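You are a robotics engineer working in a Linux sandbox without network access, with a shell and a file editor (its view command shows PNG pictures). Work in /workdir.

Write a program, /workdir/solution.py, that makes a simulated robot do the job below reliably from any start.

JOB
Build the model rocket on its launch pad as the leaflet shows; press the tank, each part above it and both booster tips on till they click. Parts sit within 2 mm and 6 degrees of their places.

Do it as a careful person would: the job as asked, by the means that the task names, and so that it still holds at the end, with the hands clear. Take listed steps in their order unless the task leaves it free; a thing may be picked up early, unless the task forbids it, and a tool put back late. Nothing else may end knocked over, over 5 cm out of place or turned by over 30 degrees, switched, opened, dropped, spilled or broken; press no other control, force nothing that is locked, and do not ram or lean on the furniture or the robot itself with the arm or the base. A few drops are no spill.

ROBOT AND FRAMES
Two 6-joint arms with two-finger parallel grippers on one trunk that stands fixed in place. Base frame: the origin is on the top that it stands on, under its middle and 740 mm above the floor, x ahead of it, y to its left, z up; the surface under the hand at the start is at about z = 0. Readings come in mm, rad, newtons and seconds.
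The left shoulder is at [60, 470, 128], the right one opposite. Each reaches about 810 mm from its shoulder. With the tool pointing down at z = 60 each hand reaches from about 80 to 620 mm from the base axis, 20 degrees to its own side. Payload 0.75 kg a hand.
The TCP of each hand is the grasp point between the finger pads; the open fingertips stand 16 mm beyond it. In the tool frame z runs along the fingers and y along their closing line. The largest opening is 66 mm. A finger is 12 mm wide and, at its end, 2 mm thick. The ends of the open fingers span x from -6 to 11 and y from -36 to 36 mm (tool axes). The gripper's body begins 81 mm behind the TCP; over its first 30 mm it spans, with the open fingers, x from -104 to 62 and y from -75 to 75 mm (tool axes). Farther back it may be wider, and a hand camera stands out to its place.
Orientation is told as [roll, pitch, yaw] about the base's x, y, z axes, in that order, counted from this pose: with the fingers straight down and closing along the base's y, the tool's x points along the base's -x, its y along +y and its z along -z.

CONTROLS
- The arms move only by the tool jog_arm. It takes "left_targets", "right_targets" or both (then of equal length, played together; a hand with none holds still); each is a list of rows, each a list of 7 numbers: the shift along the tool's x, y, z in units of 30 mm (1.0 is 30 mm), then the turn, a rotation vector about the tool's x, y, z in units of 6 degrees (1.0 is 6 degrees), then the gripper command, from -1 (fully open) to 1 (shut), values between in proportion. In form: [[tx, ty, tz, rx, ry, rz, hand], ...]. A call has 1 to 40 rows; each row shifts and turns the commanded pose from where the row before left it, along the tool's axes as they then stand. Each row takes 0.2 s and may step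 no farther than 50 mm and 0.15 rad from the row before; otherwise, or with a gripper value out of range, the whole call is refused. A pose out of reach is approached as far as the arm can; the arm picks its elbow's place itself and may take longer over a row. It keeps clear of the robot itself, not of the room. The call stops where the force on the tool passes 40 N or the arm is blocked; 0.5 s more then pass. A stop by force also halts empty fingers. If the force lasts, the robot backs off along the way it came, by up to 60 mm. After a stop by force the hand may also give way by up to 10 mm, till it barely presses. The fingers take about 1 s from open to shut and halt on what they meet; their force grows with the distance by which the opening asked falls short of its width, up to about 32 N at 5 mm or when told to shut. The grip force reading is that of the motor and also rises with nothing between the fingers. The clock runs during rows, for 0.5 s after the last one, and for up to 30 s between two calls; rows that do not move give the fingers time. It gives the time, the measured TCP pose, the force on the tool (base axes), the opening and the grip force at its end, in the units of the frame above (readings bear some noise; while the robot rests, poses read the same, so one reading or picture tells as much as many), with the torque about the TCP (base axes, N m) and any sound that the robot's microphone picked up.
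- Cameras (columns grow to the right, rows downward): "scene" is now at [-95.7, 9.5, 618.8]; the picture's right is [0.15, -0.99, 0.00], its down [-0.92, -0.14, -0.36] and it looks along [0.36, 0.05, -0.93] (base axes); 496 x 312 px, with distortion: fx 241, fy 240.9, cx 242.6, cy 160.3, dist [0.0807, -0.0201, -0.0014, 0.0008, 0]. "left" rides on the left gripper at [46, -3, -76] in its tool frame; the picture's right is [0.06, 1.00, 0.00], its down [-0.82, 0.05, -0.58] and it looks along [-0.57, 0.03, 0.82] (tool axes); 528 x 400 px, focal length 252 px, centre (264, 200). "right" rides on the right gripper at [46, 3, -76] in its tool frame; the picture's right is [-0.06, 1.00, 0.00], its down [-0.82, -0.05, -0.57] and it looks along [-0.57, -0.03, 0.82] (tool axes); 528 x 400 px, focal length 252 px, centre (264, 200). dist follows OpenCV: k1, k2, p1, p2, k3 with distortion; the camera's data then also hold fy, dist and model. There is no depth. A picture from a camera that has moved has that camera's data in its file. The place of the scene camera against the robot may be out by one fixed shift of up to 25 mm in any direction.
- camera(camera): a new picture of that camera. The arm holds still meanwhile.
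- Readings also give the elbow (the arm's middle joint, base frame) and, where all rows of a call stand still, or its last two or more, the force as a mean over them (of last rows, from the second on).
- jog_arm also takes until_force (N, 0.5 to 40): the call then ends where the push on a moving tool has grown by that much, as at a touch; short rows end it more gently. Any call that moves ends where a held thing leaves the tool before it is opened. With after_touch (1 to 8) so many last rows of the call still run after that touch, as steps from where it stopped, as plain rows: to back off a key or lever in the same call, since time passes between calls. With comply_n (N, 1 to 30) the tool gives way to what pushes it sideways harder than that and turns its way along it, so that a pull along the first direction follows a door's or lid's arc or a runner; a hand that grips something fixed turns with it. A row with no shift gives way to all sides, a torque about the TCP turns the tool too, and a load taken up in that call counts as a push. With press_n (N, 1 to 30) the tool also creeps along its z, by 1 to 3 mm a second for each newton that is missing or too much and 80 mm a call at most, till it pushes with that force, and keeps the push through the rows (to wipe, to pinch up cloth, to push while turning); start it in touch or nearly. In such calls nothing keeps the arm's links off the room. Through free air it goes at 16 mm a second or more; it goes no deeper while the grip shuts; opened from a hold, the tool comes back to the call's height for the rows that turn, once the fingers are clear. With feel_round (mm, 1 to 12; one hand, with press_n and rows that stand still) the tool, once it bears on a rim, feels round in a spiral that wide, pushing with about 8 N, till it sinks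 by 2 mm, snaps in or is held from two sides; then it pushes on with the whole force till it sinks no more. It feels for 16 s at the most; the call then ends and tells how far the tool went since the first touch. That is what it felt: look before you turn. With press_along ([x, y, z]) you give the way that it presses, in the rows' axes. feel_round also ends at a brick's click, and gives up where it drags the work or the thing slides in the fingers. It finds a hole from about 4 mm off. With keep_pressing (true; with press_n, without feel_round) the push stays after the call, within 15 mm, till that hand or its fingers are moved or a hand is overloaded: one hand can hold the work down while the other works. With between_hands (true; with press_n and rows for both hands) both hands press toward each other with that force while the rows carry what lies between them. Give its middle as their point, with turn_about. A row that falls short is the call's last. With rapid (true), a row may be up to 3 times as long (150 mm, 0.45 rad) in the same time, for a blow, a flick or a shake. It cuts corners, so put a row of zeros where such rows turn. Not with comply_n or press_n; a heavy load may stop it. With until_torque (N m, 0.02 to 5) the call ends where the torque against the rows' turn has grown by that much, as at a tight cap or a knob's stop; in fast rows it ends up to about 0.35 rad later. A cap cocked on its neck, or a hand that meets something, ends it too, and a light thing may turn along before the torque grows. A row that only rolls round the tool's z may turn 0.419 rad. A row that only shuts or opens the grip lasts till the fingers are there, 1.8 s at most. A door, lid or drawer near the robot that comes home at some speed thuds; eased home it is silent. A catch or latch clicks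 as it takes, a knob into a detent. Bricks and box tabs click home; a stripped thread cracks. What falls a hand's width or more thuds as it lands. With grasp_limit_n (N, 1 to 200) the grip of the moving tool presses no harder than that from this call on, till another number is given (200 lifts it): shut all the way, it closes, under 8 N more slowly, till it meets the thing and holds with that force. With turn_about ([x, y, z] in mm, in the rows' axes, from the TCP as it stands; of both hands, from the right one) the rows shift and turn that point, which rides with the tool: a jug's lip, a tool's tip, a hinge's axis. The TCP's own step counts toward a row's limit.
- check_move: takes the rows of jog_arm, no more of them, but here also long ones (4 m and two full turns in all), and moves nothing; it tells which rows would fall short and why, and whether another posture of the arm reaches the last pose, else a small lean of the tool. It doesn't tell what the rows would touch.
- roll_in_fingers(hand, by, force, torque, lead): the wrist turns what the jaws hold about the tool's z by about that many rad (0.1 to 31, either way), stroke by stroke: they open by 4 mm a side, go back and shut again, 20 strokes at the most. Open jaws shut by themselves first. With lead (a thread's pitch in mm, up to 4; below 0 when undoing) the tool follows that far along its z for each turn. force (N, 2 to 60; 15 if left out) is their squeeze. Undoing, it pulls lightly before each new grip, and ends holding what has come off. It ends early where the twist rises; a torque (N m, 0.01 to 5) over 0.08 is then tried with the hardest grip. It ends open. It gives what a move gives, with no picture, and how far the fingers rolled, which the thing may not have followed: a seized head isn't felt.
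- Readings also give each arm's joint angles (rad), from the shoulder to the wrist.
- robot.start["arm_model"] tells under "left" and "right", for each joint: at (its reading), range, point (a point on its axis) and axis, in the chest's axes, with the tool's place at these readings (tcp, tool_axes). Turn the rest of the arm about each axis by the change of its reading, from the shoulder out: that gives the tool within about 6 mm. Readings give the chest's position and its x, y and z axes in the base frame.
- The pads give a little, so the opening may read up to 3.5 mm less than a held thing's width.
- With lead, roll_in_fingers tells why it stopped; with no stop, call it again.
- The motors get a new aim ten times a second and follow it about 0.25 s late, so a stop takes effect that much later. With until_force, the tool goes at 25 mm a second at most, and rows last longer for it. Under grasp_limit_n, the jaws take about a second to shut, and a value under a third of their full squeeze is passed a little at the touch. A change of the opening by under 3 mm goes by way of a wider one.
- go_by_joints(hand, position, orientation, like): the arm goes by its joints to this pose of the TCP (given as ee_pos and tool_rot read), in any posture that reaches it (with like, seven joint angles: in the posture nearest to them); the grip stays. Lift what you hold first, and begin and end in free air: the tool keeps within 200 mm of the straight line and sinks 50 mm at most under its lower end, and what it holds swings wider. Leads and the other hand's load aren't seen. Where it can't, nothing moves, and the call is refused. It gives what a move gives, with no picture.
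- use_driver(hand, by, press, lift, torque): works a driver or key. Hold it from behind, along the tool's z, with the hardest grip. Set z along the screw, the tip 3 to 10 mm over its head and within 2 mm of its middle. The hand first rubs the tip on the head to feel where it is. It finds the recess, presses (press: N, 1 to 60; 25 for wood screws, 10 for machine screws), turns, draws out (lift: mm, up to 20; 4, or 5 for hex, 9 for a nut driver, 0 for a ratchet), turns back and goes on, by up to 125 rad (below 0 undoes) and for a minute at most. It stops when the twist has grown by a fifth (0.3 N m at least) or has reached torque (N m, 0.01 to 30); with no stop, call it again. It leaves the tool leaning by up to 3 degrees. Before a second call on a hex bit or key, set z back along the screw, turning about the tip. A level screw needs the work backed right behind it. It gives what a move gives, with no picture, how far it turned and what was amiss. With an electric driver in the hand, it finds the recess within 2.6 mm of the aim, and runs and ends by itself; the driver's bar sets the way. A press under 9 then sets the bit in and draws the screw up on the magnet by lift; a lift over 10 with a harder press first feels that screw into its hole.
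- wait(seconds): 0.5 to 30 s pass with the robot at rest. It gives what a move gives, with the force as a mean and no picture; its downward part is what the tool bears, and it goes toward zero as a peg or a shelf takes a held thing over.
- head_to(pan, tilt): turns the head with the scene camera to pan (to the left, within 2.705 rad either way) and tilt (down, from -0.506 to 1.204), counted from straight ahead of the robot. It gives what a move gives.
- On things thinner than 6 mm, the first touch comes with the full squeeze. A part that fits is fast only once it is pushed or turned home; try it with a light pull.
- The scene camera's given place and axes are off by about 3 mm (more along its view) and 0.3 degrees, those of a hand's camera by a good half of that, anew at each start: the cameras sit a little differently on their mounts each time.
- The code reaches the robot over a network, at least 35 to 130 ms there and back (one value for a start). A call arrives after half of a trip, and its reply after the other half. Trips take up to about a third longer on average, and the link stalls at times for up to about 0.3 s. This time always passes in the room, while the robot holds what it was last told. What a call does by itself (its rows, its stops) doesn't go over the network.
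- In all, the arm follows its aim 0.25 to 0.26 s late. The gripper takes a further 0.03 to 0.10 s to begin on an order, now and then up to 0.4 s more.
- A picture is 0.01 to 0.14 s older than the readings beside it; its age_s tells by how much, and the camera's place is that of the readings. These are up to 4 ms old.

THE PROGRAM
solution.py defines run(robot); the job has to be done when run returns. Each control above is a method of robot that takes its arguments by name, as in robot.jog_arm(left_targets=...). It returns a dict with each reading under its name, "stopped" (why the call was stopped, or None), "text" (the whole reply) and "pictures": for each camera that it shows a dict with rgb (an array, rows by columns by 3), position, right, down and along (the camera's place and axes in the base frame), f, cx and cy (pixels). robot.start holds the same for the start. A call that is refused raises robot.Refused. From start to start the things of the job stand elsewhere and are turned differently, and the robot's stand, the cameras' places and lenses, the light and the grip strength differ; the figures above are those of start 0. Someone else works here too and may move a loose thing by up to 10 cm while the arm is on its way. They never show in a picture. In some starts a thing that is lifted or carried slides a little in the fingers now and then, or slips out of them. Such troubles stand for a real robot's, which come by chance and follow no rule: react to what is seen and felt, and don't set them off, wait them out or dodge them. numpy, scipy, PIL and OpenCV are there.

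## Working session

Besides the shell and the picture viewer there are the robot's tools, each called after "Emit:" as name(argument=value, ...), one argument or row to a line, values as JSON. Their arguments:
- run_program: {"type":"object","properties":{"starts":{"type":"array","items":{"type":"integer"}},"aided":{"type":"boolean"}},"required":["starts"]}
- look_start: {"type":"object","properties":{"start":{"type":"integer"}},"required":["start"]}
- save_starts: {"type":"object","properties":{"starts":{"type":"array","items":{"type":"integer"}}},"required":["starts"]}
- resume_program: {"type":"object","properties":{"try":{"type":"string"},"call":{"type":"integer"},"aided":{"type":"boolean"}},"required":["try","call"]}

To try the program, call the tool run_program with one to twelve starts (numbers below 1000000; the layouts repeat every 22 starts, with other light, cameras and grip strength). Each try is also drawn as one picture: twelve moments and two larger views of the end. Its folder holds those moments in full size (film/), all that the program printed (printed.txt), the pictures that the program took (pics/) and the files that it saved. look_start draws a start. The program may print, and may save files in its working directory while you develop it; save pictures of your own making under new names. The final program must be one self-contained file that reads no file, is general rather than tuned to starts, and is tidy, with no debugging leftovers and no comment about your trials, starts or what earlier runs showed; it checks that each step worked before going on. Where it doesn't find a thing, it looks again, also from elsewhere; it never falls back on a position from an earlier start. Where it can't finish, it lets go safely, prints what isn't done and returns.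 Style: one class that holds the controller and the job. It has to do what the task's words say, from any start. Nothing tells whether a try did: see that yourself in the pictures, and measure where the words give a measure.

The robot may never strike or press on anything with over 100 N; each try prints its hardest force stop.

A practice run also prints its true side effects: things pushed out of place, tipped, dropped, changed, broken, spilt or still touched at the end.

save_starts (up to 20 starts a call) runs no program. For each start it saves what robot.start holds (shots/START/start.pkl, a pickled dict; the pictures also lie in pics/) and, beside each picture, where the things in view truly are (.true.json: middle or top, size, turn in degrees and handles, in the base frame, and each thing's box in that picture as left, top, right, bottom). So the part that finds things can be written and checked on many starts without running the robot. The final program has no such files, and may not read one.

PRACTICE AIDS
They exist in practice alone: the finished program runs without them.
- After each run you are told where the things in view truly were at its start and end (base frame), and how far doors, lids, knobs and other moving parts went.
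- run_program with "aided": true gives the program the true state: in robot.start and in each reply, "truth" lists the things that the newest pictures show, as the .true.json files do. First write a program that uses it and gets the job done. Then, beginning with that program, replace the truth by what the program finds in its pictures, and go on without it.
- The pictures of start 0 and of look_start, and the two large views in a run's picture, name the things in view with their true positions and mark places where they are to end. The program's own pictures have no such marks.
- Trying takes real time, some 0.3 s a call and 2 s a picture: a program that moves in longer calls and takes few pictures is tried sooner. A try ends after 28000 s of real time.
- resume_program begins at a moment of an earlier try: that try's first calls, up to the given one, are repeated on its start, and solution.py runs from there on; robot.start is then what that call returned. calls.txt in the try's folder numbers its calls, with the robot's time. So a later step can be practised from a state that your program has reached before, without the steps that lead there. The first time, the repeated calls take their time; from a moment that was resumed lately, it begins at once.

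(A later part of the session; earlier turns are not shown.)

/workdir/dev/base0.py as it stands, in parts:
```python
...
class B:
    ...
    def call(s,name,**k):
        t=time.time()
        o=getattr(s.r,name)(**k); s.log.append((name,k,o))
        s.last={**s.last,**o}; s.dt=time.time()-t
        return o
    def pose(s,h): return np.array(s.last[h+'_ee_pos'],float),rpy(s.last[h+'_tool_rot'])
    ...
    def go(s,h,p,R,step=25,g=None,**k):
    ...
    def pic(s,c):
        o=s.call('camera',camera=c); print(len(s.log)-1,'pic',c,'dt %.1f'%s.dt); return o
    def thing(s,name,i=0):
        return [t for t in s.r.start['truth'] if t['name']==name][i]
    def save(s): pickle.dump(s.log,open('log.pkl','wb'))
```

Emit:
run_program(
  starts=[0],
)

```text
start 0: the program ran to its end; ended at 113 s after 47 calls; force stops 0; side effects: none; picture: runs/004_start0/film.png
truly, at the start (base frame, mm): launch pad middle [139.0, -16.0, 18.0], turned -91.0 degrees; tail section middle [155.0, -255.0, 36.0], turned -50.0 degrees; fin middle [77.0, 248.0, 32.0], turned -1.0 degrees; fin middle [76.0, 202.0, 32.0], turned -1.0 degrees; fin middle [76.0, 156.0, 32.0], turned -1.0 degrees; fin middle [75.0, 110.0, 32.0], turned -1.0 degrees; booster middle [252.0, 135.0, 48.0], turned 26.0 degrees; booster middle [-43.0, 296.0, 48.0], turned -6.0 degrees; fuel tank middle [27.0, -206.0, 34.0], turned -91.0 degrees; booster tip middle [317.0, 248.0, 15.0], turned -132.0 degrees; booster tip middle [318.0, 155.0, 15.0], turned -142.0 degrees; stage adapter middle [305.0, -47.0, 16.0], turned -56.0 degrees; upper stage middle [243.0, -130.0, 25.0], turned 90.0 degrees; nose cone middle [167.0, -378.0, 24.0], turned 14.0 degrees; leaflet middle [489.0, 84.0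, 133.0], turned -91.0 degrees; booster stand middle [244.0, 245.0, 18.0], turned -90.0 degrees
truly, at the end (base frame, mm): launch pad middle [139.0, -16.0, 18.0], turned -91.0 degrees; tail section middle [155.0, -255.0, 36.0], turned -50.0 degrees; fin middle [77.0, 248.0, 32.0], turned -1.0 degrees; fin middle [76.0, 202.0, 32.0], turned -1.0 degrees; fin middle [76.0, 156.0, 32.0], turned -1.0 degrees; fin middle [75.0, 110.0, 32.0], turned -1.0 degrees; booster middle [252.0, 135.0, 48.0], turned 26.0 degrees; booster middle [-43.0, 296.0, 48.0], turned -6.0 degrees; fuel tank middle [27.0, -206.0, 34.0], turned -91.0 degrees; booster tip middle [317.0, 248.0, 15.0], turned -132.0 degrees; booster tip middle [318.0, 155.0, 15.0], turned -142.0 degrees; stage adapter middle [305.0, -47.0, 16.0], turned -56.0 degrees; upper stage middle [243.0, -130.0, 25.0], turned 90.0 degrees; nose cone middle [167.0, -378.0, 24.0], turned 14.0 degrees; booster stand middle [244.0, 245.0, 18.0], turned -90.0 degrees; leaflet middle [489.0, 84.0, 133.0], turned -91.0 degrees
1
    [171.2 -14.3 121.4]
30 right t 87.4 to [170. -13. 117.] err [ 1.3 -0.8  3.9] [ 0.3 -0.7  0. ] F [-0.3, -5.2, 1.2] w 66.0 None pics [] dt 1.2
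    [171.3 -13.8 120.9]
31 right t 88.8 to [170. -16. 200.] err [ 0.6 -1.5 -9.7] [-1.3 -0.4 -0.1] F [0.0, 0.8, -4.3] w 66.0 None pics [] dt 1.8
32 right t 90.1 to [170. -16. 120.] err [1.2 1.1 8.9] [ 0.6 -0.8  0. ] F [0.2, 1.8, 4.0] w 66.0 None pics [] dt 1.9
dither t 93.3 err [ 0.1 -1.5 -4.6] [-0.52 -0.52  0.11] F [0.0, -2.0, -1.9] [0.14, 0.02, -0.01] [1.337, 0.41, 0.0, 1.377, -0.01, 1.361, 1.337] dt 3.2
wait t 94.8 err [ 0.1 -1.4 -4.3] [-0.52 -0.52  0.11] F [-0.3, 0.4, -1.3] [0.02, 0.03, -0.04] [1.337, 0.41, 0.0, 1.377, -0.01, 1.361, 1.337] dt 1.5
gbj t 96.0 err [ -0.8   2.4 -11.3] [-1.69  0.58 -0.04] F [3.9, 11.0, 1.6] [0.09, -0.09, -0.08] [1.213, 0.154, 0.0, 1.506, 0.0, 1.511, 0.714] dt 2.2
time: 96.0
left_ee_pos: [304.9, 287.1, 322.8]
left_tool_rot: [0.009, 0.013, -0.003]
left_wrist_force: [0.3, 0.1, 0.6]
left_ft_torque: [0.0, 0.02, 0.01]
left_grip_width: 66.0
left_gripper_force: 0.0
left_joint angles: [0.641, -0.12, 0.0, 1.389, 0.002, 1.89, 0.637]
left_elbow: [80.5, 453.5, 430.8]
right_ee_pos: [199.2, -97.6, 188.7]
right_tool_rot: [-0.021, 0.023, 0.499]
right_wrist_force: [3.9, 11.0, 1.6]
right_ft_torque: [0.09, -0.09, -0.08]
right_grip_width: 66.0
right_gripper_force: 0.0
right_joint angles: [1.213, 0.154, 0.0, 1.506, 0.0, 1.511, 0.714]
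right_elbow: [100.3, -372.6, 418.5]
chest position: [-0.1, 0.0, 127.9]
chest axes: [[1.0, 0.0, 0.0], [0.0, 1.0, 0.0], [0.0, 0.0, 1.0]]
head pan, tilt: [0.147, 1.201]
wait t 106.6 err [ -1.    0.9 -11.3] [-1.72  0.63  0.07] F [2.2, 7.9, 0.4] [0.03, -0.05, -0.11] [1.211, 0.15, 0.0, 1.511, 0.0, 1.513, 0.71] dt 9.5
{'stopped': None, 'text': "right hand would fall short: row 4 (row 4: the arm would meet the robot's body; short by 40.0 mm and 0.052 rad; no clear posture reaches the last pose from here)", 'right hand would fall short': "row 4 (row 4: the arm would meet the robot's body; short by 40.0 mm and 0.052 rad; no clear posture reaches the last pose from here)", 'pictures': {}} 0.8318772315979004
{'stopped': None, 'text': 'every row is in reach', 'every row is in reach': '', 'pictures': {}} 0.23111701011657715
{'stopped': None, 'text': 'every row is in reach', 'every row is in reach': '', 'pictures': {}} 0.27663230895996094
0.5 108.1 16.6 0.0
41 pic right dt 1.3
1 109.1 0.0 22.6
43 pic right dt 1.2
0 111.3 32.8 0.0
45 pic right dt 1.2
-1 112.6 65.9 0.1
47 pic right dt 1.5
```

```bash
cd /workdir; head -44 runs/004_start0/printed.txt | cut -c1-220
```

```text
1 right t 2.2 to [170. -16. 200.] err [-0.3  0.9 -7. ] [-0.6 -0.4  0.3] F [4.3, 15.2, 3.2] w 66.0 None pics [] dt 2.4
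wait t 3.2 err [-0.2  0.7 -7.5] [-0.57 -0.4   0.17] F [4.2, 14.7, 4.5] [-0.09, 0.05, 0.09] [1.337, 0.393, 0.0, 1.147, -0.009, 1.613, 1.332] dt 1.1
wait t 4.3 err [-0.3  0.6 -7.4] [-0.57 -0.4   0.17] F [3.2, 14.5, 3.2] [-0.07, 0.06, 0.1] [1.337, 0.393, 0.0, 1.147, -0.009, 1.613, 1.333] dt 1.1
wait t 5.8 err [-0.3  0.4 -7.3] [-0.57 -0.4   0.17] F [3.8, 13.7, 3.4] [-0.06, 0.07, 0.09] [1.339, 0.391, 0.0, 1.147, -0.009, 1.613, 1.333] dt 1.6
wait t 7.4 err [-0.3  0.3 -7.5] [-0.57 -0.4   0.17] F [3.6, 12.1, 2.6] [-0.09, 0.07, 0.12] [1.339, 0.391, 0.0, 1.148, -0.009, 1.613, 1.333] dt 2.5
wait t 9.9 err [-0.4  0.1 -7.3] [-0.57 -0.4   0.17] F [3.0, 11.4, 1.5] [-0.09, 0.01, 0.11] [1.339, 0.389, 0.0, 1.148, -0.009, 1.613, 1.333] dt 2.3
wait t 14.5 err [-0.5 -0.2 -7. ] [-0.57 -0.52  0.17] F [2.8, 9.8, 1.4] [-0.05, 0.04, 0.09] [1.339, 0.387, 0.0, 1.15, -0.009, 1.613, 1.333] dt 4.2
wait t 23.1 err [-0.5 -0.7 -6.1] [-0.51 -0.52  0.17] F [1.7, 7.5, 0.5] [-0.06, 0.07, 0.08] [1.339, 0.386, 0.0, 1.152, -0.01, 1.611, 1.333] dt 8.0
wait t 39.6 err [-0.9 -0.6 -4.9] [-0.4  -0.52  0.23] F [1.6, 4.0, 0.2] [-0.01, 0.04, 0.04] [1.339, 0.382, 0.0, 1.152, -0.01, 1.611, 1.335] dt 15.4
10 right t 41.0 to [170. -16. 120.] err [-1.4 -2.4  5.4] [ 0.7 -0.8  0.2] F [1.1, 1.6, 4.0] w 66.0 None pics [] dt 2.1
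wait t 42.0 err [-1.1 -2.4  4.5] [ 0.69 -0.8   0.18] F [0.6, 2.2, 4.4] [-0.11, 0.08, 0.08] [1.339, 0.384, 0.0, 1.386, -0.01, 1.358, 1.337] dt 1.1
wait t 43.0 err [-1.2 -2.5  4.3] [ 0.57 -0.8   0.18] F [1.6, 0.9, 3.2] [-0.09, 0.03, 0.09] [1.339, 0.384, 0.0, 1.386, -0.01, 1.358, 1.337] dt 1.1
wait t 44.6 err [-1.2 -2.6  4.1] [ 0.57 -0.8   0.18] F [0.6, 0.9, 2.4] [-0.1, 0.04, 0.12] [1.339, 0.384, 0.0, 1.388, -0.01, 1.356, 1.337] dt 1.6
wait t 46.1 err [-1.3 -2.8  3.8] [ 0.52 -0.8   0.23] F [-0.5, 0.0, 3.2] [-0.05, 0.03, 0.09] [1.339, 0.386, 0.0, 1.388, -0.01, 1.356, 1.337] dt 1.6
wait t 48.7 err [-1.4 -2.7  3.5] [ 0.52 -0.69  0.17] F [0.9, -1.0, 1.8] [-0.09, 0.04, 0.07] [1.339, 0.386, 0.0, 1.389, -0.01, 1.356, 1.337] dt 2.9
wait t 53.2 err [-1.8 -3.   2.9] [ 0.4  -0.69  0.17] F [0.9, -0.8, 2.3] [-0.05, 0.04, 0.07] [1.34, 0.386, 0.0, 1.389, -0.01, 1.356, 1.337] dt 4.3
wait t 61.8 err [-2.  -3.3  1.5] [ 0.23 -0.69  0.23] F [0.2, -0.8, 0.1] [0.02, -0.01, 0.1] [1.34, 0.387, 0.0, 1.391, -0.01, 1.356, 1.337] dt 8.1
wait t 78.3 err [-2.1 -3.8  0.6] [ 0.12 -0.69  0.23] F [1.1, -1.0, 1.0] [0.02, 0.04, 0.08] [1.34, 0.389, 0.0, 1.393, -0.01, 1.356, 1.339] dt 15.5
19 right t 79.1 to [171. -16. 120.] err [-3.2 -4.2  0.6] [ 0.  -0.6  0.2] F [-2.0, -10.1, -3.0] w 66.0 None pics [] dt 1.5
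    [167.8 -20.2 120.6]
20 right t 79.8 to [172. -16. 120.] err [-4.2 -3.6  1.4] [ 0.  -0.7  0.2] F [-4.0, -11.7, -3.0] w 66.0 None pics [] dt 0.9
    [167.8 -19.6 121.4]
21 right t 80.6 to [173. -16. 120.] err [-2.9 -3.3  1.9] [ 0.  -0.7  0. ] F [-3.2, -12.9, -2.1] w 66.0 None pics [] dt 1.0
    [170.1 -19.3 121.9]
22 right t 81.3 to [172. -16. 120.] err [-1.8 -2.8  1.4] [ 0.  -0.7  0. ] F [-2.5, -11.8, -1.8] w 66.0 None pics [] dt 0.9
    [170.2 -18.8 121.4]
23 right t 82.1 to [171. -16. 120.] err [-0.7 -2.6  1.9] [ 0.  -0.7  0. ] F [-3.0, -12.6, -2.3] w 66.0 None pics [] dt 0.9
    [170.3 -18.6 121.9]
24 right t 82.9 to [170. -16. 120.] err [ 0.4 -2.7  2.1] [ 0.  -0.7  0. ] F [-2.2, -10.2, -1.2] w 66.0 None pics [] dt 0.8
    [170.4 -18.7 122.1]
25 right t 83.6 to [170. -15. 120.] err [ 0.5 -2.4  2.3] [ 0.  -0.6  0. ] F [-2.6, -11.7, -1.8] w 66.0 None pics [] dt 1.0
    [170.5 -17.4 122.3]
26 right t 84.4 to [170. -14. 120.] err [ 0.9 -2.6  1.2] [-0.1 -0.6 -0. ] F [-2.6, -11.9, -1.8] w 66.0 None pics [] dt 1.5
    [170.9 -16.6 121.2]
27 right t 85.1 to [170. -13. 120.] err [ 1.2 -2.   1.4] [-0.1 -0.6 -0. ] F [-2.9, -12.5, -2.0] w 66.0 None pics [] dt 0.9
    [171.2 -15.  121.4]
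28 right t 85.9 to [170. -13. 119.] err [ 1.3 -1.7  2.4] [ 0.  -0.7  0. ] F [-0.8, -5.0, 0.5] w 66.0 None pics [] dt 0.9
    [171.3 -14.7 121.4]
29 right t 86.7 to [170. -13. 118.] err [ 1.2 -1.3  3.4] [ 0.1 -0.7  0. ] F [-1.4, -7.1, 1.1] w 66.0 None pics [] dt 1.1
    [171.2 -14.3 121.4]
30 right t 87.4 to [170. -13. 117.] err [ 1.3 -0.8  3.9] [ 0.3 -0.7  0. ] F [-0.3, -5.2, 1.2] w 66.0 None pics [] dt 1.2
    [171.3 -13.8 120.9]
31 right t 88.8 to [170. -16. 200.] err [ 0.6 -1.5 -9.7] [-1.3 -0.4 -0.1] F [0.0, 0.8, -4.3] w 66.0 None pics [] dt 1.8
32 right t 90.1 to [170. -16. 120.] err [1.2 1.1 8.9] [ 0.6 -0.8  0. ] F [0.2, 1.8, 4.0] w 66.0 None pics [] dt 1.9
```

```bash
cd /workdir; cat > dev/kin0.py <<'EOF'
import numpy as np
from scipy.spatial.transform import Rotation as Rot
R0=np.diag([-1.,1,-1])
def rpy(r): return Rot.from_euler('xyz',r).as_matrix()@R0
def Rz(a): c,s=np.cos(a),np.sin(a); return np.array([[c,-s,0],[s,c,0],[0,0,1.]])
def Ry(a): c,s=np.cos(a),np.sin(a); return np.array([[c,0,s],[0,1.,0],[-s,0,c]])
def Rx(a): c,s=np.cos(a),np.sin(a); return np.array([[1.,0,0],[0,c,-s],[0,s,c]])
IDX=[0,1,3,4,5,6]
class Kin:
    def __init__(s,start,h):
        m=start['arm_model'][h]; c=np.array(start['chest position'])
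        s.at=np.array(m['at'])[IDX]; s.pt=np.array(m['point'])[IDX]+c; s.ax=np.array(m['axis'])[IDX]
        s.ax/=np.linalg.norm(s.ax,axis=1)[:,None]
        s.p=np.array(m['tcp'])+c; s.R=Rot.from_matrix(np.array(m['tool_axes']).T).as_matrix()
    def fk(s,q,jac=False):
        R=np.eye(3);t=np.zeros(3);A=[];P=[]
        for i in range(6):
            A.append(R@s.ax[i]);P.append(R@s.pt[i]+t)
            r=Rot.from_rotvec(s.ax[i]*(q[i]-s.at[i])).as_matrix()
            t=R@(s.pt[i]-r@s.pt[i])+t; R=R@r
        p=R@s.p+t
        if jac: return p,R@s.R,np.array([np.r_[np.cross(a,p-b),a] for a,b in zip(A,P)]).T
        return p,R@s.R
    def ik(s,p,R,q):
        q=np.array(q,float)
        for _ in range(10):
            a,A,J=s.fk(q,True)
            q+=np.linalg.solve(J,np.r_[p-a,Rot.from_matrix(R@A.T).as_rotvec()])
        return q
EOF
cat > /tmp/a.py <<'EOF'
import sys; sys.path.insert(0,'dev')
from kin0 import *
import pickle
np.set_printoptions(suppress=True,linewidth=200)
for run in ('003','004'):
  L=pickle.load(open(f'runs/{run}_start0/log.pkl','rb'))
  st=L[0][2]
  K={h:Kin(st,h) for h in ('left','right')}
  cmd={h:(np.array(st[h+'_ee_pos']),rpy(st[h+'_tool_rot'])) for h in K}
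  for i,(n,k,o) in enumerate(L):
    if n not in('jog_arm','wait'): continue
    if run=='004' and i>34: break
    for h in K:
        if h+'_targets' in k or (n=='wait' and h=='right'):
            p,R=cmd[h]
            for r in k.get(h+'_targets',[]):
                p=p+R@np.array(r[:3])*30; R=R@Rot.from_rotvec(np.array(r[3:6])*np.radians(6)).as_matrix()
            qa=K[h].ik(*cmd[h],np.array(o[h+'_joint angles'])[IDX])
            cmd[h]=(p,R)
            q=np.array(o[h+'_joint angles'])[IDX]
            a,A,J=K[h].fk(q,True)
            qc=K[h].ik(p,R,q)
            J[:3]/=1000
            tau=J.T@np.r_[o[h+'_wrist_force'],o[h+'_ft_torque']]
            if h=='right' and i>36: continue
            print(i,h[0],'fk',(a-o[h+'_ee_pos']).round(1),'dq',((qc-qa)*1000).round().astype(int),'q-qc',((q-qc)*1000).round().astype(int),'tau',tau.round(2))
EOF
python3 /tmp/a.py
python3 -c "
import pickle
for i in range(20):
    d=pickle.load(open(f'/workdir/shots/{i}/start.pkl','rb'))
    p=d['pictures']; print(i,[(c,p[c]['f'],p[c]['cx'],p[c]['cy'],p[c].get('dist') is not None) for c in p], p['scene']['position'],d['head pan, tilt'],d['chest position'])
"
```

```text
1 r fk [-0.1  0.1 -0.3] dq [ 181 -703 1018   -1 -338  190] q-qc [-1  2  7 -1 -7 -5] tau [-0.23 -0.07 -2.87 -0.21 -1.88 -0.14]
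3 r fk [ 0.5  0.  -0.2] dq [   0   19  146    0 -165    0] q-qc [ -3 -19   6  -4  -3   4] tau [-0.08 -1.24 -1.3  -0.08 -0.1  -0.14]
4 r fk [ 0.1 -0.1 -0.5] dq [ 240  374 -512    0  138  240] q-qc [ -2  -9  12 -10  -3  -1] tau [-0.28  1.15  3.88 -0.09  2.5  -0.12]
5 r fk [ 0.   0.1 -0. ] dq [  0   7  57   0 -63   0] q-qc [ -2  -9  -8 -10   2   1] tau [-0.44 -1.55 -1.29 -0.2  -0.18 -0.11]
7 r fk [ 0.1 -0.   0.1] dq [  0  -7 -57   0  63   0] q-qc [ -2  -2  12 -10  -3   1] tau [-0.08  1.64  2.65 -0.03  1.22 -0.09]
8 r fk [ 0.2 -0.1 -0.3] dq [0 0 0 0 0 0] q-qc [ -2  -2  10 -10  -1   1] tau [-0.08  1.35  2.73 -0.04  1.41 -0.14]
9 r fk [ 0.1 -0.   0.3] dq [   0   73  226    0 -299    0] q-qc [ -2  -4 -15 -11   4   3] tau [ 0.05 -1.32 -0.94 -0.07 -0.03 -0.14]
11 r fk [ 0.4 -0.  -0.2] dq [   0  -73 -226    0  299    0] q-qc [ -2   8  33 -11 -19   3] tau [-0.21  1.67  0.99 -0.11 -0.14 -0.1 ]
12 r fk [ 0.2  0.2 -0.1] dq [   0    0   -1    0    1 -800] q-qc [  3   7   8 -13   1  16] tau [-0.04  1.63  2.25  0.05  0.95  0.15]
13 r fk [-0.2  0.3  0.1] dq [   0   86  241    0 -327    0] q-qc [  3 -10  -6 -11   2  14] tau [-0.47 -1.53 -1.49 -0.23 -0.35  0.04]
15 r fk [ 0.  -0.  -0.1] dq [   0  -86 -241    0  327    0] q-qc [  3  10  18 -11  -6  10] tau [-0.01  2.03  1.28 -0.07 -0.09  0.01]
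16 r fk [-0.3  0.3 -0.4] dq [-244 -751  886    0 -136  556] q-qc [  8  -3   5  -3 -15   1] tau [ 0.2  -0.28 -2.55  0.07 -1.51 -0.11]
17 r fk [-0.1 -0.1  0.2] dq [   0   82  178    0 -261    0] q-qc [  1 -22   5  -4  -6   6] tau [ 0.22 -0.78 -1.18  0.34 -0.12  0.1 ]
19 r fk [-0.5  0.2 -0.3] dq [   0  -82 -178    0  261    0] q-qc [  7  -2  19  -4 -13  11] tau [-0.07  1.04  0.99 -0.08 -0.29 -0.1 ]
20 r fk [-0.1 -0.1 -0.5] dq [   -9  -142   103    -1    39 -1208] q-qc [  5 -12   4  -2 -12  11] tau [ 0.19 -0.34 -2.47  0.28 -1.41  0.1 ]
21 r fk [-0.1 -0.1 -0. ] dq [   0   79  190    0 -269    0] q-qc [ -5 -17  -1  -2  -8  -4] tau [ 0.35 -0.66 -1.01  0.36  0.    0.04]
23 r fk [-0.3 -0.2 -0.5] dq [   0  -79 -190    0  269    0] q-qc [ -9  -3  25  -3 -20  -7] tau [ 0.29  0.95  1.41  0.53 -0.14  0.14]
24 r fk [ 0.  -0.3 -0.6] dq [ 549  247 -193    1  -55 1749] q-qc [ 11  -9  19 -18  -6  10] tau [-0.19  0.45  2.83 -0.17  1.43 -0.1 ]
25 r fk [-0.6  0.2 -0.5] dq [   0   82  170    0 -252    0] q-qc [  6  -5  -6 -18   0  12] tau [ 0.07 -0.83 -1.12  0.24 -0.09  0.14]
27 r fk [-0.2  0.  -0.1] dq [   0  -82 -170    0  252    0] q-qc [ 11   7  22 -18 -16  14] tau [-0.46  1.18  1.47 -0.45  0.09 -0.11]
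28 r fk [-0.2 -0.  -0.4] dq [   82  -117    99     0    19 -1118] q-qc [ 10   1   2 -21  -7  28] tau [-0.12 -0.27 -2.4  -0.02 -1.47  0.14]
29 r fk [-0.2  0.2 -0. ] dq [   0   82  179    0 -261    0] q-qc [ 12 -12  -3 -22   0  26] tau [-0.02 -0.79 -1.35  0.12 -0.25  0.07]
31 r fk [-0.2  0.  -0.6] dq [   0  -82 -179    0  261    0] q-qc [ 15  -5  19 -21  -4  26] tau [-0.36  1.13  1.46 -0.26 -0.04  0.03]
32 r fk [-0.   0.1  0.4] dq [-700  507 -531    0   24  500] q-qc [  9 -17  18  -6 -10  -1] tau [ 0.33  0.95  3.22  0.05  1.68 -0.12]
33 r fk [-0.2 -0.1 -0.3] dq [   0  105  210    0 -314    0] q-qc [ 5 -8 -6 -6 -5  2] tau [ 0.46 -1.24 -0.94  0.14 -0.05 -0.  ]
35 r fk [-0.  -0.2 -0.4] dq [   0 -105 -210    0  314    0] q-qc [  5   4  23  -6 -15   1] tau [ 0.36  1.46  1.06  0.08 -0.08 -0.07]
36 r fk [ 0.  -0.3 -0.1] dq [-367 -843  741    0  102 -367] q-qc [  8 -17   8   4 -14   9] tau [ 0.1  -0.26 -1.73  0.23 -0.96  0.09]
44 l fk [-0.4 -0.2 -0.3] dq [   0  -23  540    0 -517   -1] q-qc [  2  -6 -13   0   7   3] tau [-0.14 -0.78 -1.05 -0.01 -0.11  0.1 ]
45 l fk [-0.3 -0.3 -0. ] dq [ 871 -133  131   -1  -17  875] q-qc [ -2  -1  11 -10   2  -2] tau [-0.19  0.83  3.01 -0.13  1.53 -0.07]
46 l fk [-0.1 -0.1  0.2] dq [   0   99  190    0 -289    0] q-qc [ -4  -4  -9 -11   9   1] tau [-0.06 -0.79 -0.87  0.02  0.02 -0.01]
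48 l fk [ 0.1  0.2 -0.1] dq [   0  -99 -190    0  289    0] q-qc [  1   8  13 -11   1   7] tau [-0.24  1.22  1.09 -0.28 -0.26 -0.14]
49 l fk [-0.3 -0.  -0.1] dq [  -28  -265   207    -1    59 -1598] q-qc [ 14  11  -6 -10  -4  19] tau [ 0.07 -0.25 -2.22  0.21 -1.37  0.13]
50 l fk [-0.2 -0.4  0.4] dq [   0   97  215    0 -312    0] q-qc [  3  -2 -10 -10   8  10] tau [-0.1  -0.48 -0.86 -0.08 -0.03 -0.01]
52 l fk [-0.2  0.1 -0.4] dq [   0  -97 -215    0  312    0] q-qc [ 10   8  12 -10  -4  14] tau [-0.07  0.92  1.28  0.06 -0.25  0.04]
53 l fk [-0.6  0.1  0.1] dq [-432  646 -631    1  -15 1138] q-qc [  6 -10  14 -10  -3  -5] tau [-0.09  0.81  3.24 -0.19  1.72 -0.14]
54 l fk [ 0.1 -0.  -0.5] dq [   0   30   97    0 -127    0] q-qc [  4  -4  -4 -10  -3  -5] tau [-0.07 -1.28 -1.15 -0.18 -0.08 -0.12]
56 l fk [ 0.1  0.3 -0.5] dq [  0 -30 -97   0 127   0] q-qc [  4  11  18 -10  -8  -4] tau [ 0.11  1.68  0.97 -0.11 -0.3  -0.16]
57 l fk [-0.3  0.  -0.8] dq [-338 -150  184    0  -34 -338] q-qc [  5  21 -11  -4   2   8] tau [ 0.12 -0.09 -2.89  0.09 -1.78  0.11]
58 l fk [-0.  -0.1  0.2] dq [   0  137  228    0 -365    0] q-qc [ 5 -8 -7 -4  8  6] tau [-0.19 -0.78 -0.77 -0.18 -0.02 -0.06]
60 l fk [-0.5 -0.1 -0.4] dq [   0 -137 -228    0  365    0] q-qc [ 5 19  7 -3 -5  6] tau [ 0.22  1.64  1.35  0.06 -0.13  0.02]
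61 l fk [ 0.2  0.7 -0.4] dq [ 173 -158  170    0  -12  173] q-qc [-11  18 -13  -4   4 -10] tau [-0.32 -0.26 -2.67 -0.28 -1.45 -0.11]
62 l fk [ 0.   0.1 -0.2] dq [   0   79  166    0 -245    0] q-qc [  0 -10  -8  -4  10   1] tau [-0.31 -1.   -1.69 -0.3  -0.4  -0.11]
1 r fk [ 0.5 -0.  -0.1] dq [ 356 -286  514   -1 -252  365] q-qc [  4   9  10 -10 -10   0] tau [-0.14 -0.4  -3.87 -0.04 -3.07 -0.14]
2 r fk [ 0.2 -0.4 -0.8] dq [0 0 0 0 0 0] q-qc [  4   9  14 -10 -11   0] tau [-0.2  -1.03 -4.15 -0.11 -2.94 -0.09]
3 r fk [ 0.3 -0.3 -0.9] dq [0 0 0 0 0 0] q-qc [  4   9  14 -10 -11   1] tau [ 0.24 -0.47 -3.7   0.09 -2.88 -0.1 ]
4 r fk [-0.6  0.  -0. ] dq [0 0 0 0 0 0] q-qc [  6   7  14 -10 -11   1] tau [-0.14 -0.59 -3.64 -0.06 -2.76 -0.09]
5 r fk [-0.6 -0.1 -0.1] dq [0 0 0 0 0 0] q-qc [  6   7  15 -10 -11   1] tau [-0.19 -0.3  -3.07 -0.1  -2.41 -0.12]
6 r fk [-0.6  0.   0.6] dq [0 0 0 0 0 0] q-qc [  6   5  15 -10 -11   1] tau [-0.01  0.16 -2.59 -0.07 -2.26 -0.11]
7 r fk [-0.6 -0.2  0.6] dq [0 0 0 0 0 0] q-qc [  6   3  17 -10 -11   1] tau [-0.11  0.07 -2.29 -0.07 -1.97 -0.09]
8 r fk [-0.4  0.2 -0.4] dq [0 0 0 0 0 0] q-qc [  6   2  19 -11 -13   1] tau [ 0.13  0.35 -1.54  0.07 -1.46 -0.08]
9 r fk [-0.1 -0.1  0.3] dq [0 0 0 0 0 0] q-qc [  6  -2  19 -11 -13   3] tau [-0.25  0.21 -0.84 -0.09 -0.83 -0.04]
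10 r fk [-0.   0.  -0.2] dq [   0   22  233    0 -255    0] q-qc [  6 -22  18 -11  -9   5] tau [-0.19 -1.78 -1.57 -0.19 -0.29 -0.13]
11 r fk [-0.3 -0.1  0.1] dq [0 0 0 0 0 0] q-qc [  6 -22  20 -11 -11   5] tau [ 0.05 -1.93 -1.77  0.01 -0.34 -0.08]
12 r fk [-0.2  0.   0.3] dq [0 0 0 0 0 0] q-qc [  6 -22  20 -11 -11   5] tau [-0.53 -1.4  -1.18 -0.28 -0.16 -0.09]
13 r fk [-0.3 -0.  -0. ] dq [0 0 0 0 0 0] q-qc [  6 -22  22 -11 -13   5] tau [-0.05 -1.01 -0.87 -0.09 -0.1  -0.12]
14 r fk [-0.2  0.2 -0.7] dq [0 0 0 0 0 0] q-qc [  6 -20  22 -11 -13   5] tau [ 0.32 -1.43 -0.86  0.09  0.07 -0.09]
15 r fk [-0.1 -0.2 -0.7] dq [0 0 0 0 0 0] q-qc [  6 -20  23 -11 -13   5] tau [-0.44 -0.73 -0.24 -0.22  0.25 -0.07]
16 r fk [-0.2  0.2 -0.1] dq [0 0 0 0 0 0] q-qc [  7 -20  23 -11 -13   5] tau [-0.42 -1.01 -0.47 -0.2   0.17 -0.07]
17 r fk [-0.1  0.   0.3] dq [0 0 0 0 0 0] q-qc [  7 -19  25 -11 -13   5] tau [-0.08 -0.06  0.14 -0.1   0.12 -0.1 ]
18 r fk [-0.1  0.  -0.3] dq [0 0 0 0 0 0] q-qc [  7 -17  27 -11 -13   7] tau [-0.52 -0.47 -0.11 -0.23  0.13 -0.08]
19 r fk [-0.1  0.  -0.3] dq [-2  1 -1  0  0 -2] q-qc [  9 -18  28 -11 -12   9] tau [-0.17  1.32  3.44 -0.08  1.91 -0.02]
20 r fk [0. 0. 0.] dq [-2  1 -1  0  0 -2] q-qc [ 11 -19  25 -11 -10  11] tau [0.5  1.39 4.02 0.27 2.38 0.04]
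21 r fk [ 0.2 -0.1  0.1] dq [-2  1 -1  0  0 -2] q-qc [  9 -18  22 -11  -8  12] tau [-0.1   0.97  4.    0.05  2.58  0.12]
22 r fk [ 0.2 -0.1 -0.2] dq [ 2 -1  1  0  0  2] q-qc [  6 -14  18 -11  -7   9] tau [-0.31  0.83  3.59 -0.05  2.32  0.13]
23 r fk [ 0.  -0.5 -0.4] dq [ 2 -1  1  0  0  2] q-qc [  4 -13  16 -11  -5   7] tau [-0.14  1.05  3.95 -0.    2.49  0.1 ]
24 r fk [ 0.1  0.1 -0. ] dq [ 2 -1  1  0  0  2] q-qc [  2 -12  13 -11  -4   5] tau [-0.16  0.62  3.07 -0.02  2.09  0.03]
25 r fk [ 0.2 -0.  -0. ] dq [ 1  3 -5  0  2  1] q-qc [  2 -12  11 -11  -3   5] tau [-0.1   0.81  3.54 -0.03  2.3  -0.02]
26 r fk [0.  0.  0.2] dq [ 1  3 -5  0  2  1] q-qc [  1 -10  11 -11  -3   4] tau [-0.11  0.81  3.57 -0.04  2.32 -0.03]
27 r fk [ 0.1 -0.2 -0.3] dq [ 0  3 -5  0  2  1] q-qc [  1  -9  10 -11  -3   4] tau [-0.04  0.94  3.82 -0.02  2.48 -0.03]
28 r fk [-0.  -0.5 -0.3] dq [ 0  1  2  0 -3  0] q-qc [  1  -9   8 -11   0   4] tau [-0.14 -0.11  1.25 -0.11  1.1  -0.05]
29 r fk [ 0.2 -0.5 -0.3] dq [ 0  1  2  0 -3  0] q-qc [  1 -10   5 -11   1   4] tau [-0.15 -0.35  1.66 -0.05  1.56 -0.  ]
30 r fk [ 0.2 -0.4  0.2] dq [ 0  1  2  0 -3  0] q-qc [  1 -11   3 -11   1   4] tau [-0.36 -0.39  1.11 -0.22  1.16 -0.08]
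31 r fk [-0.7  0.3  0.1] dq [  -2  -35 -224    0  258   -1] q-qc [  4  10  17 -11  -6   5] tau [ 0.01  2.02  1.09  0.05 -0.2   0.08]
32 r fk [ 0.1 -0.2  0.5] dq [   0   22  233    0 -255    0] q-qc [  2 -12 -12 -11  10   5] tau [ 0.04 -1.81 -1.58  0.05 -0.31  0.07]
33 r fk [-0.3  0.3 -0.2] dq [0 0 0 0 0 0] q-qc [  4   4  11 -11  -8   5] tau [-0.23  0.78  0.94 -0.03  0.25  0.01]
34 r fk [-0.3  0.2 -0.5] dq [0 0 0 0 0 0] q-qc [  4   4  11 -11  -8   5] tau [ 0.14  0.59  0.28  0.12 -0.08  0.04]
0 [('scene', 241.0, 242.6, 160.3, True), ('right', 252.5, 264.0, 200.0, False), ('left', 252.5, 264.0, 200.0, False)] [-95.7   9.5 618.8] [0.147, 1.201] [-0.1, 0.0, 127.9]
1 [('scene', 190.1, 242.6, 160.3, True), ('right', 252.5, 264.0, 200.0, False), ('left', 252.5, 264.0, 200.0, False)] [-88.6  -1.2 623.5] [-0.017, 1.133] [0.1, 0.0, 128.1]
2 [('scene', 211.1, 242.6, 160.3, True), ('right', 252.5, 264.0, 200.0, False), ('left', 252.5, 264.0, 200.0, False)] [-95.4  -7.4 618.9] [-0.113, 1.201] [0.1, -0.1, 127.9]
3 [('scene', 242.2, 242.6, 160.3, True), ('right', 252.5, 264.0, 200.0, False), ('left', 252.5, 264.0, 200.0, False)] [-91.   -8.4 622. ] [-0.122, 1.152] [-0.0, -0.1, 128.0]
4 [('scene', 236.9, 242.6, 160.3, True), ('right', 252.5, 264.0, 200.0, False), ('left', 252.5, 264.0, 200.0, False)] [-91.9 -11.5 621.8] [-0.168, 1.157] [0.2, -0.1, 127.8]
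5 [('scene', 254.5, 242.6, 160.3, True), ('right', 252.5, 264.0, 200.0, False), ('left', 252.5, 264.0, 200.0, False)] [-90.1   1.4 622.3] [0.021, 1.148] [0.0, 0.0, 128.0]
6 [('scene', 223.5, 242.6, 160.3, True), ('right', 252.5, 264.0, 200.0, False), ('left', 252.5, 264.0, 200.0, False)] [-95.1  -3.3 618.9] [-0.051, 1.201] [0.2, -0.1, 128.1]
7 [('scene', 216.8, 242.6, 160.3, True), ('right', 252.5, 264.0, 200.0, False), ('left', 252.5, 264.0, 200.0, False)] [-82.  -15.5 630.2] [-0.195, 1.044] [-0.1, -0.1, 128.1]
8 [('scene', 185.6, 242.6, 160.3, True), ('right', 252.5, 264.0, 200.0, False), ('left', 252.5, 264.0, 200.0, False)] [-9.250e+01  3.000e-01  6.206e+02] [0.005, 1.175] [0.3, 0.2, 127.9]
9 [('scene', 211.4, 242.6, 160.3, True), ('right', 252.5, 264.0, 200.0, False), ('left', 252.5, 264.0, 200.0, False)] [-95.5  -7.8 618.9] [-0.12, 1.201] [-0.1, -0.1, 128.1]
10 [('scene', 187.9, 242.6, 160.3, True), ('right', 252.5, 264.0, 200.0, False), ('left', 252.5, 264.0, 200.0, False)] [-95.8  -9.7 618.9] [-0.15, 1.201] [0.0, 0.0, 127.9]
11 [('scene', 238.0, 242.6, 160.3, True), ('right', 252.5, 264.0, 200.0, False), ('left', 252.5, 264.0, 200.0, False)] [-93.9  30.3 624.4] [0.429, 1.119] [0.0, 0.2, 127.9]
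12 [('scene', 221.8, 242.6, 160.3, True), ('right', 252.5, 264.0, 200.0, False), ('left', 252.5, 264.0, 200.0, False)] [-84.1   2.2 627. ] [0.028, 1.084] [0.0, -0.0, 127.9]
13 [('scene', 204.1, 242.6, 160.3, True), ('right', 252.5, 264.0, 200.0, False), ('left', 252.5, 264.0, 200.0, False)] [-92.2  11.6 621.6] [0.169, 1.161] [-0.1, 0.2, 128.1]
14 [('scene', 221.9, 242.6, 160.3, True), ('right', 252.5, 264.0, 200.0, False), ('left', 252.5, 264.0, 200.0, False)] [-8.240e+01  6.000e-01  6.285e+02] [0.009, 1.066] [-0.0, -0.0, 127.8]
15 [('scene', 223.0, 242.6, 160.3, True), ('right', 252.5, 264.0, 200.0, False), ('left', 252.5, 264.0, 200.0, False)] [-96.1  11.5 618.9] [0.178, 1.201] [-0.0, 0.0, 127.9]
16 [('scene', 183.5, 242.6, 160.3, True), ('right', 252.5, 264.0, 200.0, False), ('left', 252.5, 264.0, 200.0, False)] [-95.5   8.  618.8] [0.122, 1.201] [-0.0, 0.2, 127.9]
17 [('scene', 193.9, 242.6, 160.3, True), ('right', 252.5, 264.0, 200.0, False), ('left', 252.5, 264.0, 200.0, False)] [-100.1  -25.1  618.9] [-0.396, 1.201] [0.2, -0.1, 128.0]
18 [('scene', 197.0, 242.6, 160.3, True), ('right', 252.5, 264.0, 200.0, False), ('left', 252.5, 264.0, 200.0, False)] [-87.5 -10.8 624.9] [-0.148, 1.112] [-0.0, 0.0, 128.0]
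19 [('scene', 217.2, 242.6, 160.3, True), ('right', 252.5, 264.0, 200.0, False), ('left', 252.5, 264.0, 200.0, False)] [-82.8 -15.3 629.5] [-0.195, 1.052] [0.1, 0.1, 128.0]
```

```bash
cd /workdir; cat dev/base0.py - > solution.py <<'EOF'
def to_rpy(R): return [float(x) for x in Rot.from_matrix(R@R0).as_euler('xyz')]
def run(robot):
    b=B(robot)
    def gbj(h,p,R):
        try:
            o=b.call('go_by_joints',hand=h,position=[float(x) for x in p],orientation=to_rpy(R)); b.cmd[h]=(np.array(p,float),R)
        except robot.Refused as e: print('refused',e)
    def fine(h,p,R):
        b.go(h,p,R)
        e=np.array(p)-b.pose(h)[0]
        b.go(h,b.cmd[h][0]+e,R)
    def grip(h,g):
        b.grip[h]=g
        o=b.call('jog_arm',**{h+'_targets':[[0,0,0,0,0,0,g]]}); print('grip',o[h+'_grip_width'],o[h+'_gripper_force'])
    def viewer(h,T,elev,d=125):
        s=1 if h=='left' else -1
        a=np.radians(elev-14)
        z=np.array([0,-s*np.cos(a),-np.sin(a)]); x=np.array([0,-s*np.sin(a),np.cos(a)])
        R=np.c_[x,np.cross(z,x),z]
        return T-R@np.array([46-0.24*d,0,-76+0.97*d]),R
    def show(h,name,z,yaw,i=0,dx=0,drop=20):
        v='left' if h=='right' else 'right'; s=1 if h=='left' else -1
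        c=b.thing(name,i)['centre']; R=rpy([0,0,yaw]); p=np.array([c[0]+dx,c[1],z])
        print('-----',name)
        b.go(h,[p[0],p[1],200],R); fine(h,p+[0,0,55],R); b.pic(h)
        fine(h,p,R); pc=b.cmd[h][0].copy(); b.pic(h); grip(h,1); b.pic(h)
        b.go(h,[pc[0],pc[1],220],R); b.pic(h)
        P=np.array([220,s*20,260.])
        Rv=rpy([0,0,-s*np.pi/2])
        b.go(h,P,Rv)
        T=P-[0,0,drop]
        q,Q=viewer(v,T,5); b.go(v,q+[0,-s*60,0],Q); b.go(v,q,Q); b.pic(v)
        b.go(h,P,rpy([0,0,-s*np.pi/4])); b.pic(v)
        b.go(v,q+[0,-s*60,0],Q)
        for ang in (0.8,1.45):
            Rh=Rot.from_rotvec([-s*ang,0,0]).as_matrix()@Rv
            b.go(h,T-Rh[:,2]*drop,Rh); b.go(v,q+[0,-s*15,0],Q); b.pic(v)
        b.go(v,q+[0,-s*160,0],Q)
        b.go(h,P,Rv)
        b.go(h,[pc[0],pc[1],220],R); b.go(h,pc+[0,0,20],R); b.go(h,pc,R,step=5); grip(h,-1); b.go(h,[pc[0],pc[1],220],R)
    try:
        gbj('right',[250,-200,250],rpy([0,0,0])); gbj('left',[250,200,250],rpy([0,0,0]))
        show('right','tail section',56,np.radians(40),drop=22)
        show('right','fuel tank',50,np.radians(89),drop=20)
        show('right','stage adapter',19,0,drop=5)
        show('right','upper stage',34,0,drop=10)
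        show('right','nose cone',20,0.7,drop=0)
        b.go('right',[250,-250,250],rpy([0,0,0]))
        b.go('left',[220,200,250],rpy([0,0,0]))
        show('left','booster',82,0,drop=35)
        show('left','booster tip',19,0,drop=5)
        show('left','fin',48,0,i=1,dx=-6,drop=15)
    finally: b.save()
EOF
```

```text
(no output)
```

Emit:
run_program(
  starts=[0],
  aided=true,
)

```text
start 0: the program ran to its end; ended at 339 s after 252 calls; force stops 0; side effects: none; picture: runs/005_start0/film.png
truly, at the start (base frame, mm): launch pad middle [139.0, -16.0, 18.0], turned -91.0 degrees; tail section middle [155.0, -255.0, 36.0], turned -50.0 degrees; fin middle [77.0, 248.0, 32.0], turned -1.0 degrees; fin middle [76.0, 202.0, 32.0], turned -1.0 degrees; fin middle [76.0, 156.0, 32.0], turned -1.0 degrees; fin middle [75.0, 110.0, 32.0], turned -1.0 degrees; booster middle [252.0, 135.0, 48.0], turned 26.0 degrees; booster middle [-43.0, 296.0, 48.0], turned -6.0 degrees; fuel tank middle [27.0, -206.0, 34.0], turned -91.0 degrees; booster tip middle [317.0, 248.0, 15.0], turned -132.0 degrees; booster tip middle [318.0, 155.0, 15.0], turned -142.0 degrees; stage adapter middle [305.0, -47.0, 16.0], turned -56.0 degrees; upper stage middle [243.0, -130.0, 25.0], turned 90.0 degrees; nose cone middle [167.0, -378.0, 24.0], turned 14.0 degrees; leaflet middle [489.0, 84.0, 133.0], turned -91.0 degrees; booster stand middle [244.0, 245.0, 18.0], turned -90.0 degrees
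truly, at the end (base frame, mm): launch pad middle [139.0, -16.0, 18.0], turned -91.0 degrees; tail section middle [156.0, -251.0, 36.0], turned -52.0 degrees; fin middle [78.0, 259.0, 32.0], turned -2.0 degrees; fin middle [73.0, 182.0, 28.0], turned -17.0 degrees; fin middle [76.0, 165.0, 32.0], turned -2.0 degrees; fin middle [74.0, 121.0, 32.0], turned -3.0 degrees; booster middle [302.0, 155.0, 12.0], turned 163.0 degrees; booster middle [-43.0, 296.0, 48.0], turned -6.0 degrees; fuel tank middle [25.0, -208.0, 34.0], turned -93.0 degrees; booster tip middle [357.0, 330.0, 15.0], turned -135.0 degrees; booster tip middle [326.0, 153.0, 15.0], turned -149.0 degrees; stage adapter middle [306.0, -44.0, 16.0], turned -55.0 degrees; upper stage middle [240.0, -125.0, 25.0], turned 84.0 degrees; nose cone middle [168.0, -377.0, 24.0], turned 25.0 degrees; fin rack middle [75.0, 190.0, 8.0], turned -92.0 degrees; booster stand middle [244.0, 245.0, 18.0], turned -90.0 degrees
.6] err [-0.8  7.3 -2.3] [ 0.7 -0.1 -0.1] F [-1.1, 5.2, -0.1] w 65.9 None pics [] dt 0.9
225 pic left dt 1.3
226 left t 304.1 to [ 70. 202.  48.] err [-0.2  3.   2.8] [-0.1 -0.1 -0. ] F [1.4, -1.5, 3.9] w 65.8 None pics [] dt 1.4
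227 left t 304.9 to [ 70.2 199.   45.2] err [-0.2  4.4  0.7] [ 0.  -0.1  0. ] F [-0.9, 1.1, 3.9] w 65.8 None pics [] dt 1.4
228 pic left dt 1.4
grip 4.0 32.2
230 pic left dt 1.4
231 left t 308.5 to [ 70.2 199.  220. ] err [-1.3  2.1 -8.7] [ 1.7  0.3 -0.1] F [0.0, -0.1, -5.2] w 4.0 None pics [] dt 3.3
232 pic left dt 1.3
233 left t 311.9 to [220.  20. 260.] err [-3.6  4.3 -7.6] [1.1 0.6 0.2] F [-6.0, 14.0, -7.8] w 4.0 None pics [] dt 5.3
234 right t 313.5 to [220.  -82.2 222.1] err [-2.1 -3.3 -2.1] [-0.9  1.  -0. ] F [-3.5, -6.6, 1.5] w 65.9 None pics [] dt 2.7
235 right t 314.6 to [220.  -22.2 222.1] err [-0.5 -2.8 -4.2] [-1.2  0.9 -0.1] F [-2.4, -7.5, 1.2] w 65.9 None pics [] dt 1.9
236 pic right dt 1.8
237 left t 316.7 to [220.  20. 260.] err [-2.1  2.3 -6.2] [ 1.1  0.6 -0.8] F [-4.8, 14.3, -8.9] w 4.0 None pics [] dt 3.1
238 pic right dt 1.3
239 right t 317.9 to [220.  -82.2 222.1] err [ 2.   2.8 -5.1] [-1.1  0.5 -0.2] F [3.8, 6.9, -4.3] w 65.9 None pics [] dt 2.0
240 left t 320.4 to [220.   30.8 255.5] err [ -0.4   1.8 -11.7] [ 1.8  0.9 -0. ] F [3.8, -9.0, 2.4] w 4.0 None pics [] dt 3.9
241 right t 321.4 to [220.  -37.2 222.1] err [ 0.1 -4.5 -4.6] [-1.1  1.  -0.1] F [-2.3, -6.7, 1.9] w 65.9 None pics [] dt 1.6
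242 pic right dt 1.4
243 left t 323.2 to [220.   34.9 246.8] err [-1.8  2.2 -1.6] [ 1.2 -0.1 -0.1] F [-0.3, -1.3, 4.2] w 4.0 None pics [] dt 3.2
244 right t 323.9 to [220.  -37.2 222.1] err [ 1.1 -3.6 -4.1] [-1.   0.9 -0.2] F [-3.4, -6.4, 2.6] w 65.9 None pics [] dt 1.2
245 pic right dt 1.4
246 right t 325.8 to [ 220.  -182.2  222.1] err [1.6 0.7 0.9] [-0.6  0.5 -0.3] F [5.3, 4.7, -2.8] w 65.9 None pics [] dt 2.9
247 left t 328.9 to [220.  20. 260.] err [-0.3  3.7 -6.7] [1.  0.7 0.1] F [-4.5, 14.7, -7.2] w 4.0 None pics [] dt 5.0
248 left t 332.3 to [ 70.2 199.  220. ] err [ 0.1  0.4 -3.3] [ 1.   0.3 -0.2] F [1.3, -7.2, 3.9] w 4.0 None pics [] dt 5.5
249 left t 334.2 to [ 70.2 199.   65.2] err [0.2 1.6 0.5] [0.2 0.1 0.2] F [-0.4, -1.0, 3.1] w 4.0 None pics [] dt 4.0
250 left t 335.6 to [ 70.2 199.   45.2] err [ 1.5 -0.3 11.1] [-0.8 -0.1  0.1] F [0.8, 7.2, 34.8] w 4.5 None pics [] dt 2.4
grip 66.0 0.0
252 left t 339.1 to [ 70.2 199.  220. ] err [-1.   4.1 -7.8] [1.4 0.  0. ] F [-0.4, 0.1, -5.2] w 65.7 None pics [] dt 2.4
```

```bash
cd /workdir; grep -E "grip|-----|refused" runs/005_start0/printed.txt | tr '\n' ';'; cat > dev/sheet.py <<'EOF'
import pickle,cv2,numpy as np,sys
def sheet(L,idx,out,cols=4,crop=(120,0,408,260),z=1.5,flip=True):
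    t=[]
    for i in idx:
        for c,d in L[i][2]['pictures'].items():
            im=d['rgb'][crop[1]:crop[3],crop[0]:crop[2],::-1]
            if flip: im=im[::-1,::-1]
            im=cv2.resize(im,None,fx=z,fy=z,interpolation=cv2.INTER_CUBIC)
            cv2.putText(im,f'{i}{c[0]}',(5,20),0,0.7,(0,255,255),2); t.append(im)
    while len(t)%cols: t.append(0*t[0])
    cv2.imwrite(out,np.vstack([np.hstack(t[j:j+cols]) for j in range(0,len(t),cols)]))
EOF
python3 -c "
import sys; sys.path.insert(0,'dev')
from sheet import *
L=pickle.load(open('runs/005_start0/log.pkl','rb'))
idx=[i for i,l in enumerate(L) if l[0]=='camera']
print(idx)
sheet(L,[i for k,i in enumerate(idx) if k%8>=4],'/tmp/m0.png',cols=8,crop=(164,0,364,220),z=1.2)
sheet(L,[i for k,i in enumerate(idx) if k%8 in(1,3)],'/tmp/m1.png',cols=4,crop=(100,0,428,400),z=1)
"
```

```text
----- tail section;grip 50.5 31.5;grip 66.0 0.0;----- fuel tank;grip 50.7 31.8;grip 65.8 0.2;----- stage adapter;grip 50.6 31.8;grip 66.0 0.1;----- upper stage;grip 36.6 32.2;grip 65.9 0.0;----- nose cone;grip 36.9 32.0;grip 65.9 0.1;----- booster;grip 0.0 25.0;grip 65.6 0.2;----- booster tip;grip 0.0 25.6;grip 65.1 0.1;----- fin;grip 4.0 32.2;grip 66.0 0.0;[6, 9, 11, 13, 17, 19, 23, 26, 37, 40, 42, 44, 48, 50, 54, 57, 68, 71, 73, 75, 79, 81, 85, 88, 99, 102, 104, 106, 110, 112, 116, 119, 130, 133, 135, 137, 141, 143, 147, 150, 163, 166, 168, 170, 174, 176, 180, 183, 194, 197, 199, 201, 205, 207, 211, 214, 225, 228, 230, 232, 236, 238, 242, 245]
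```

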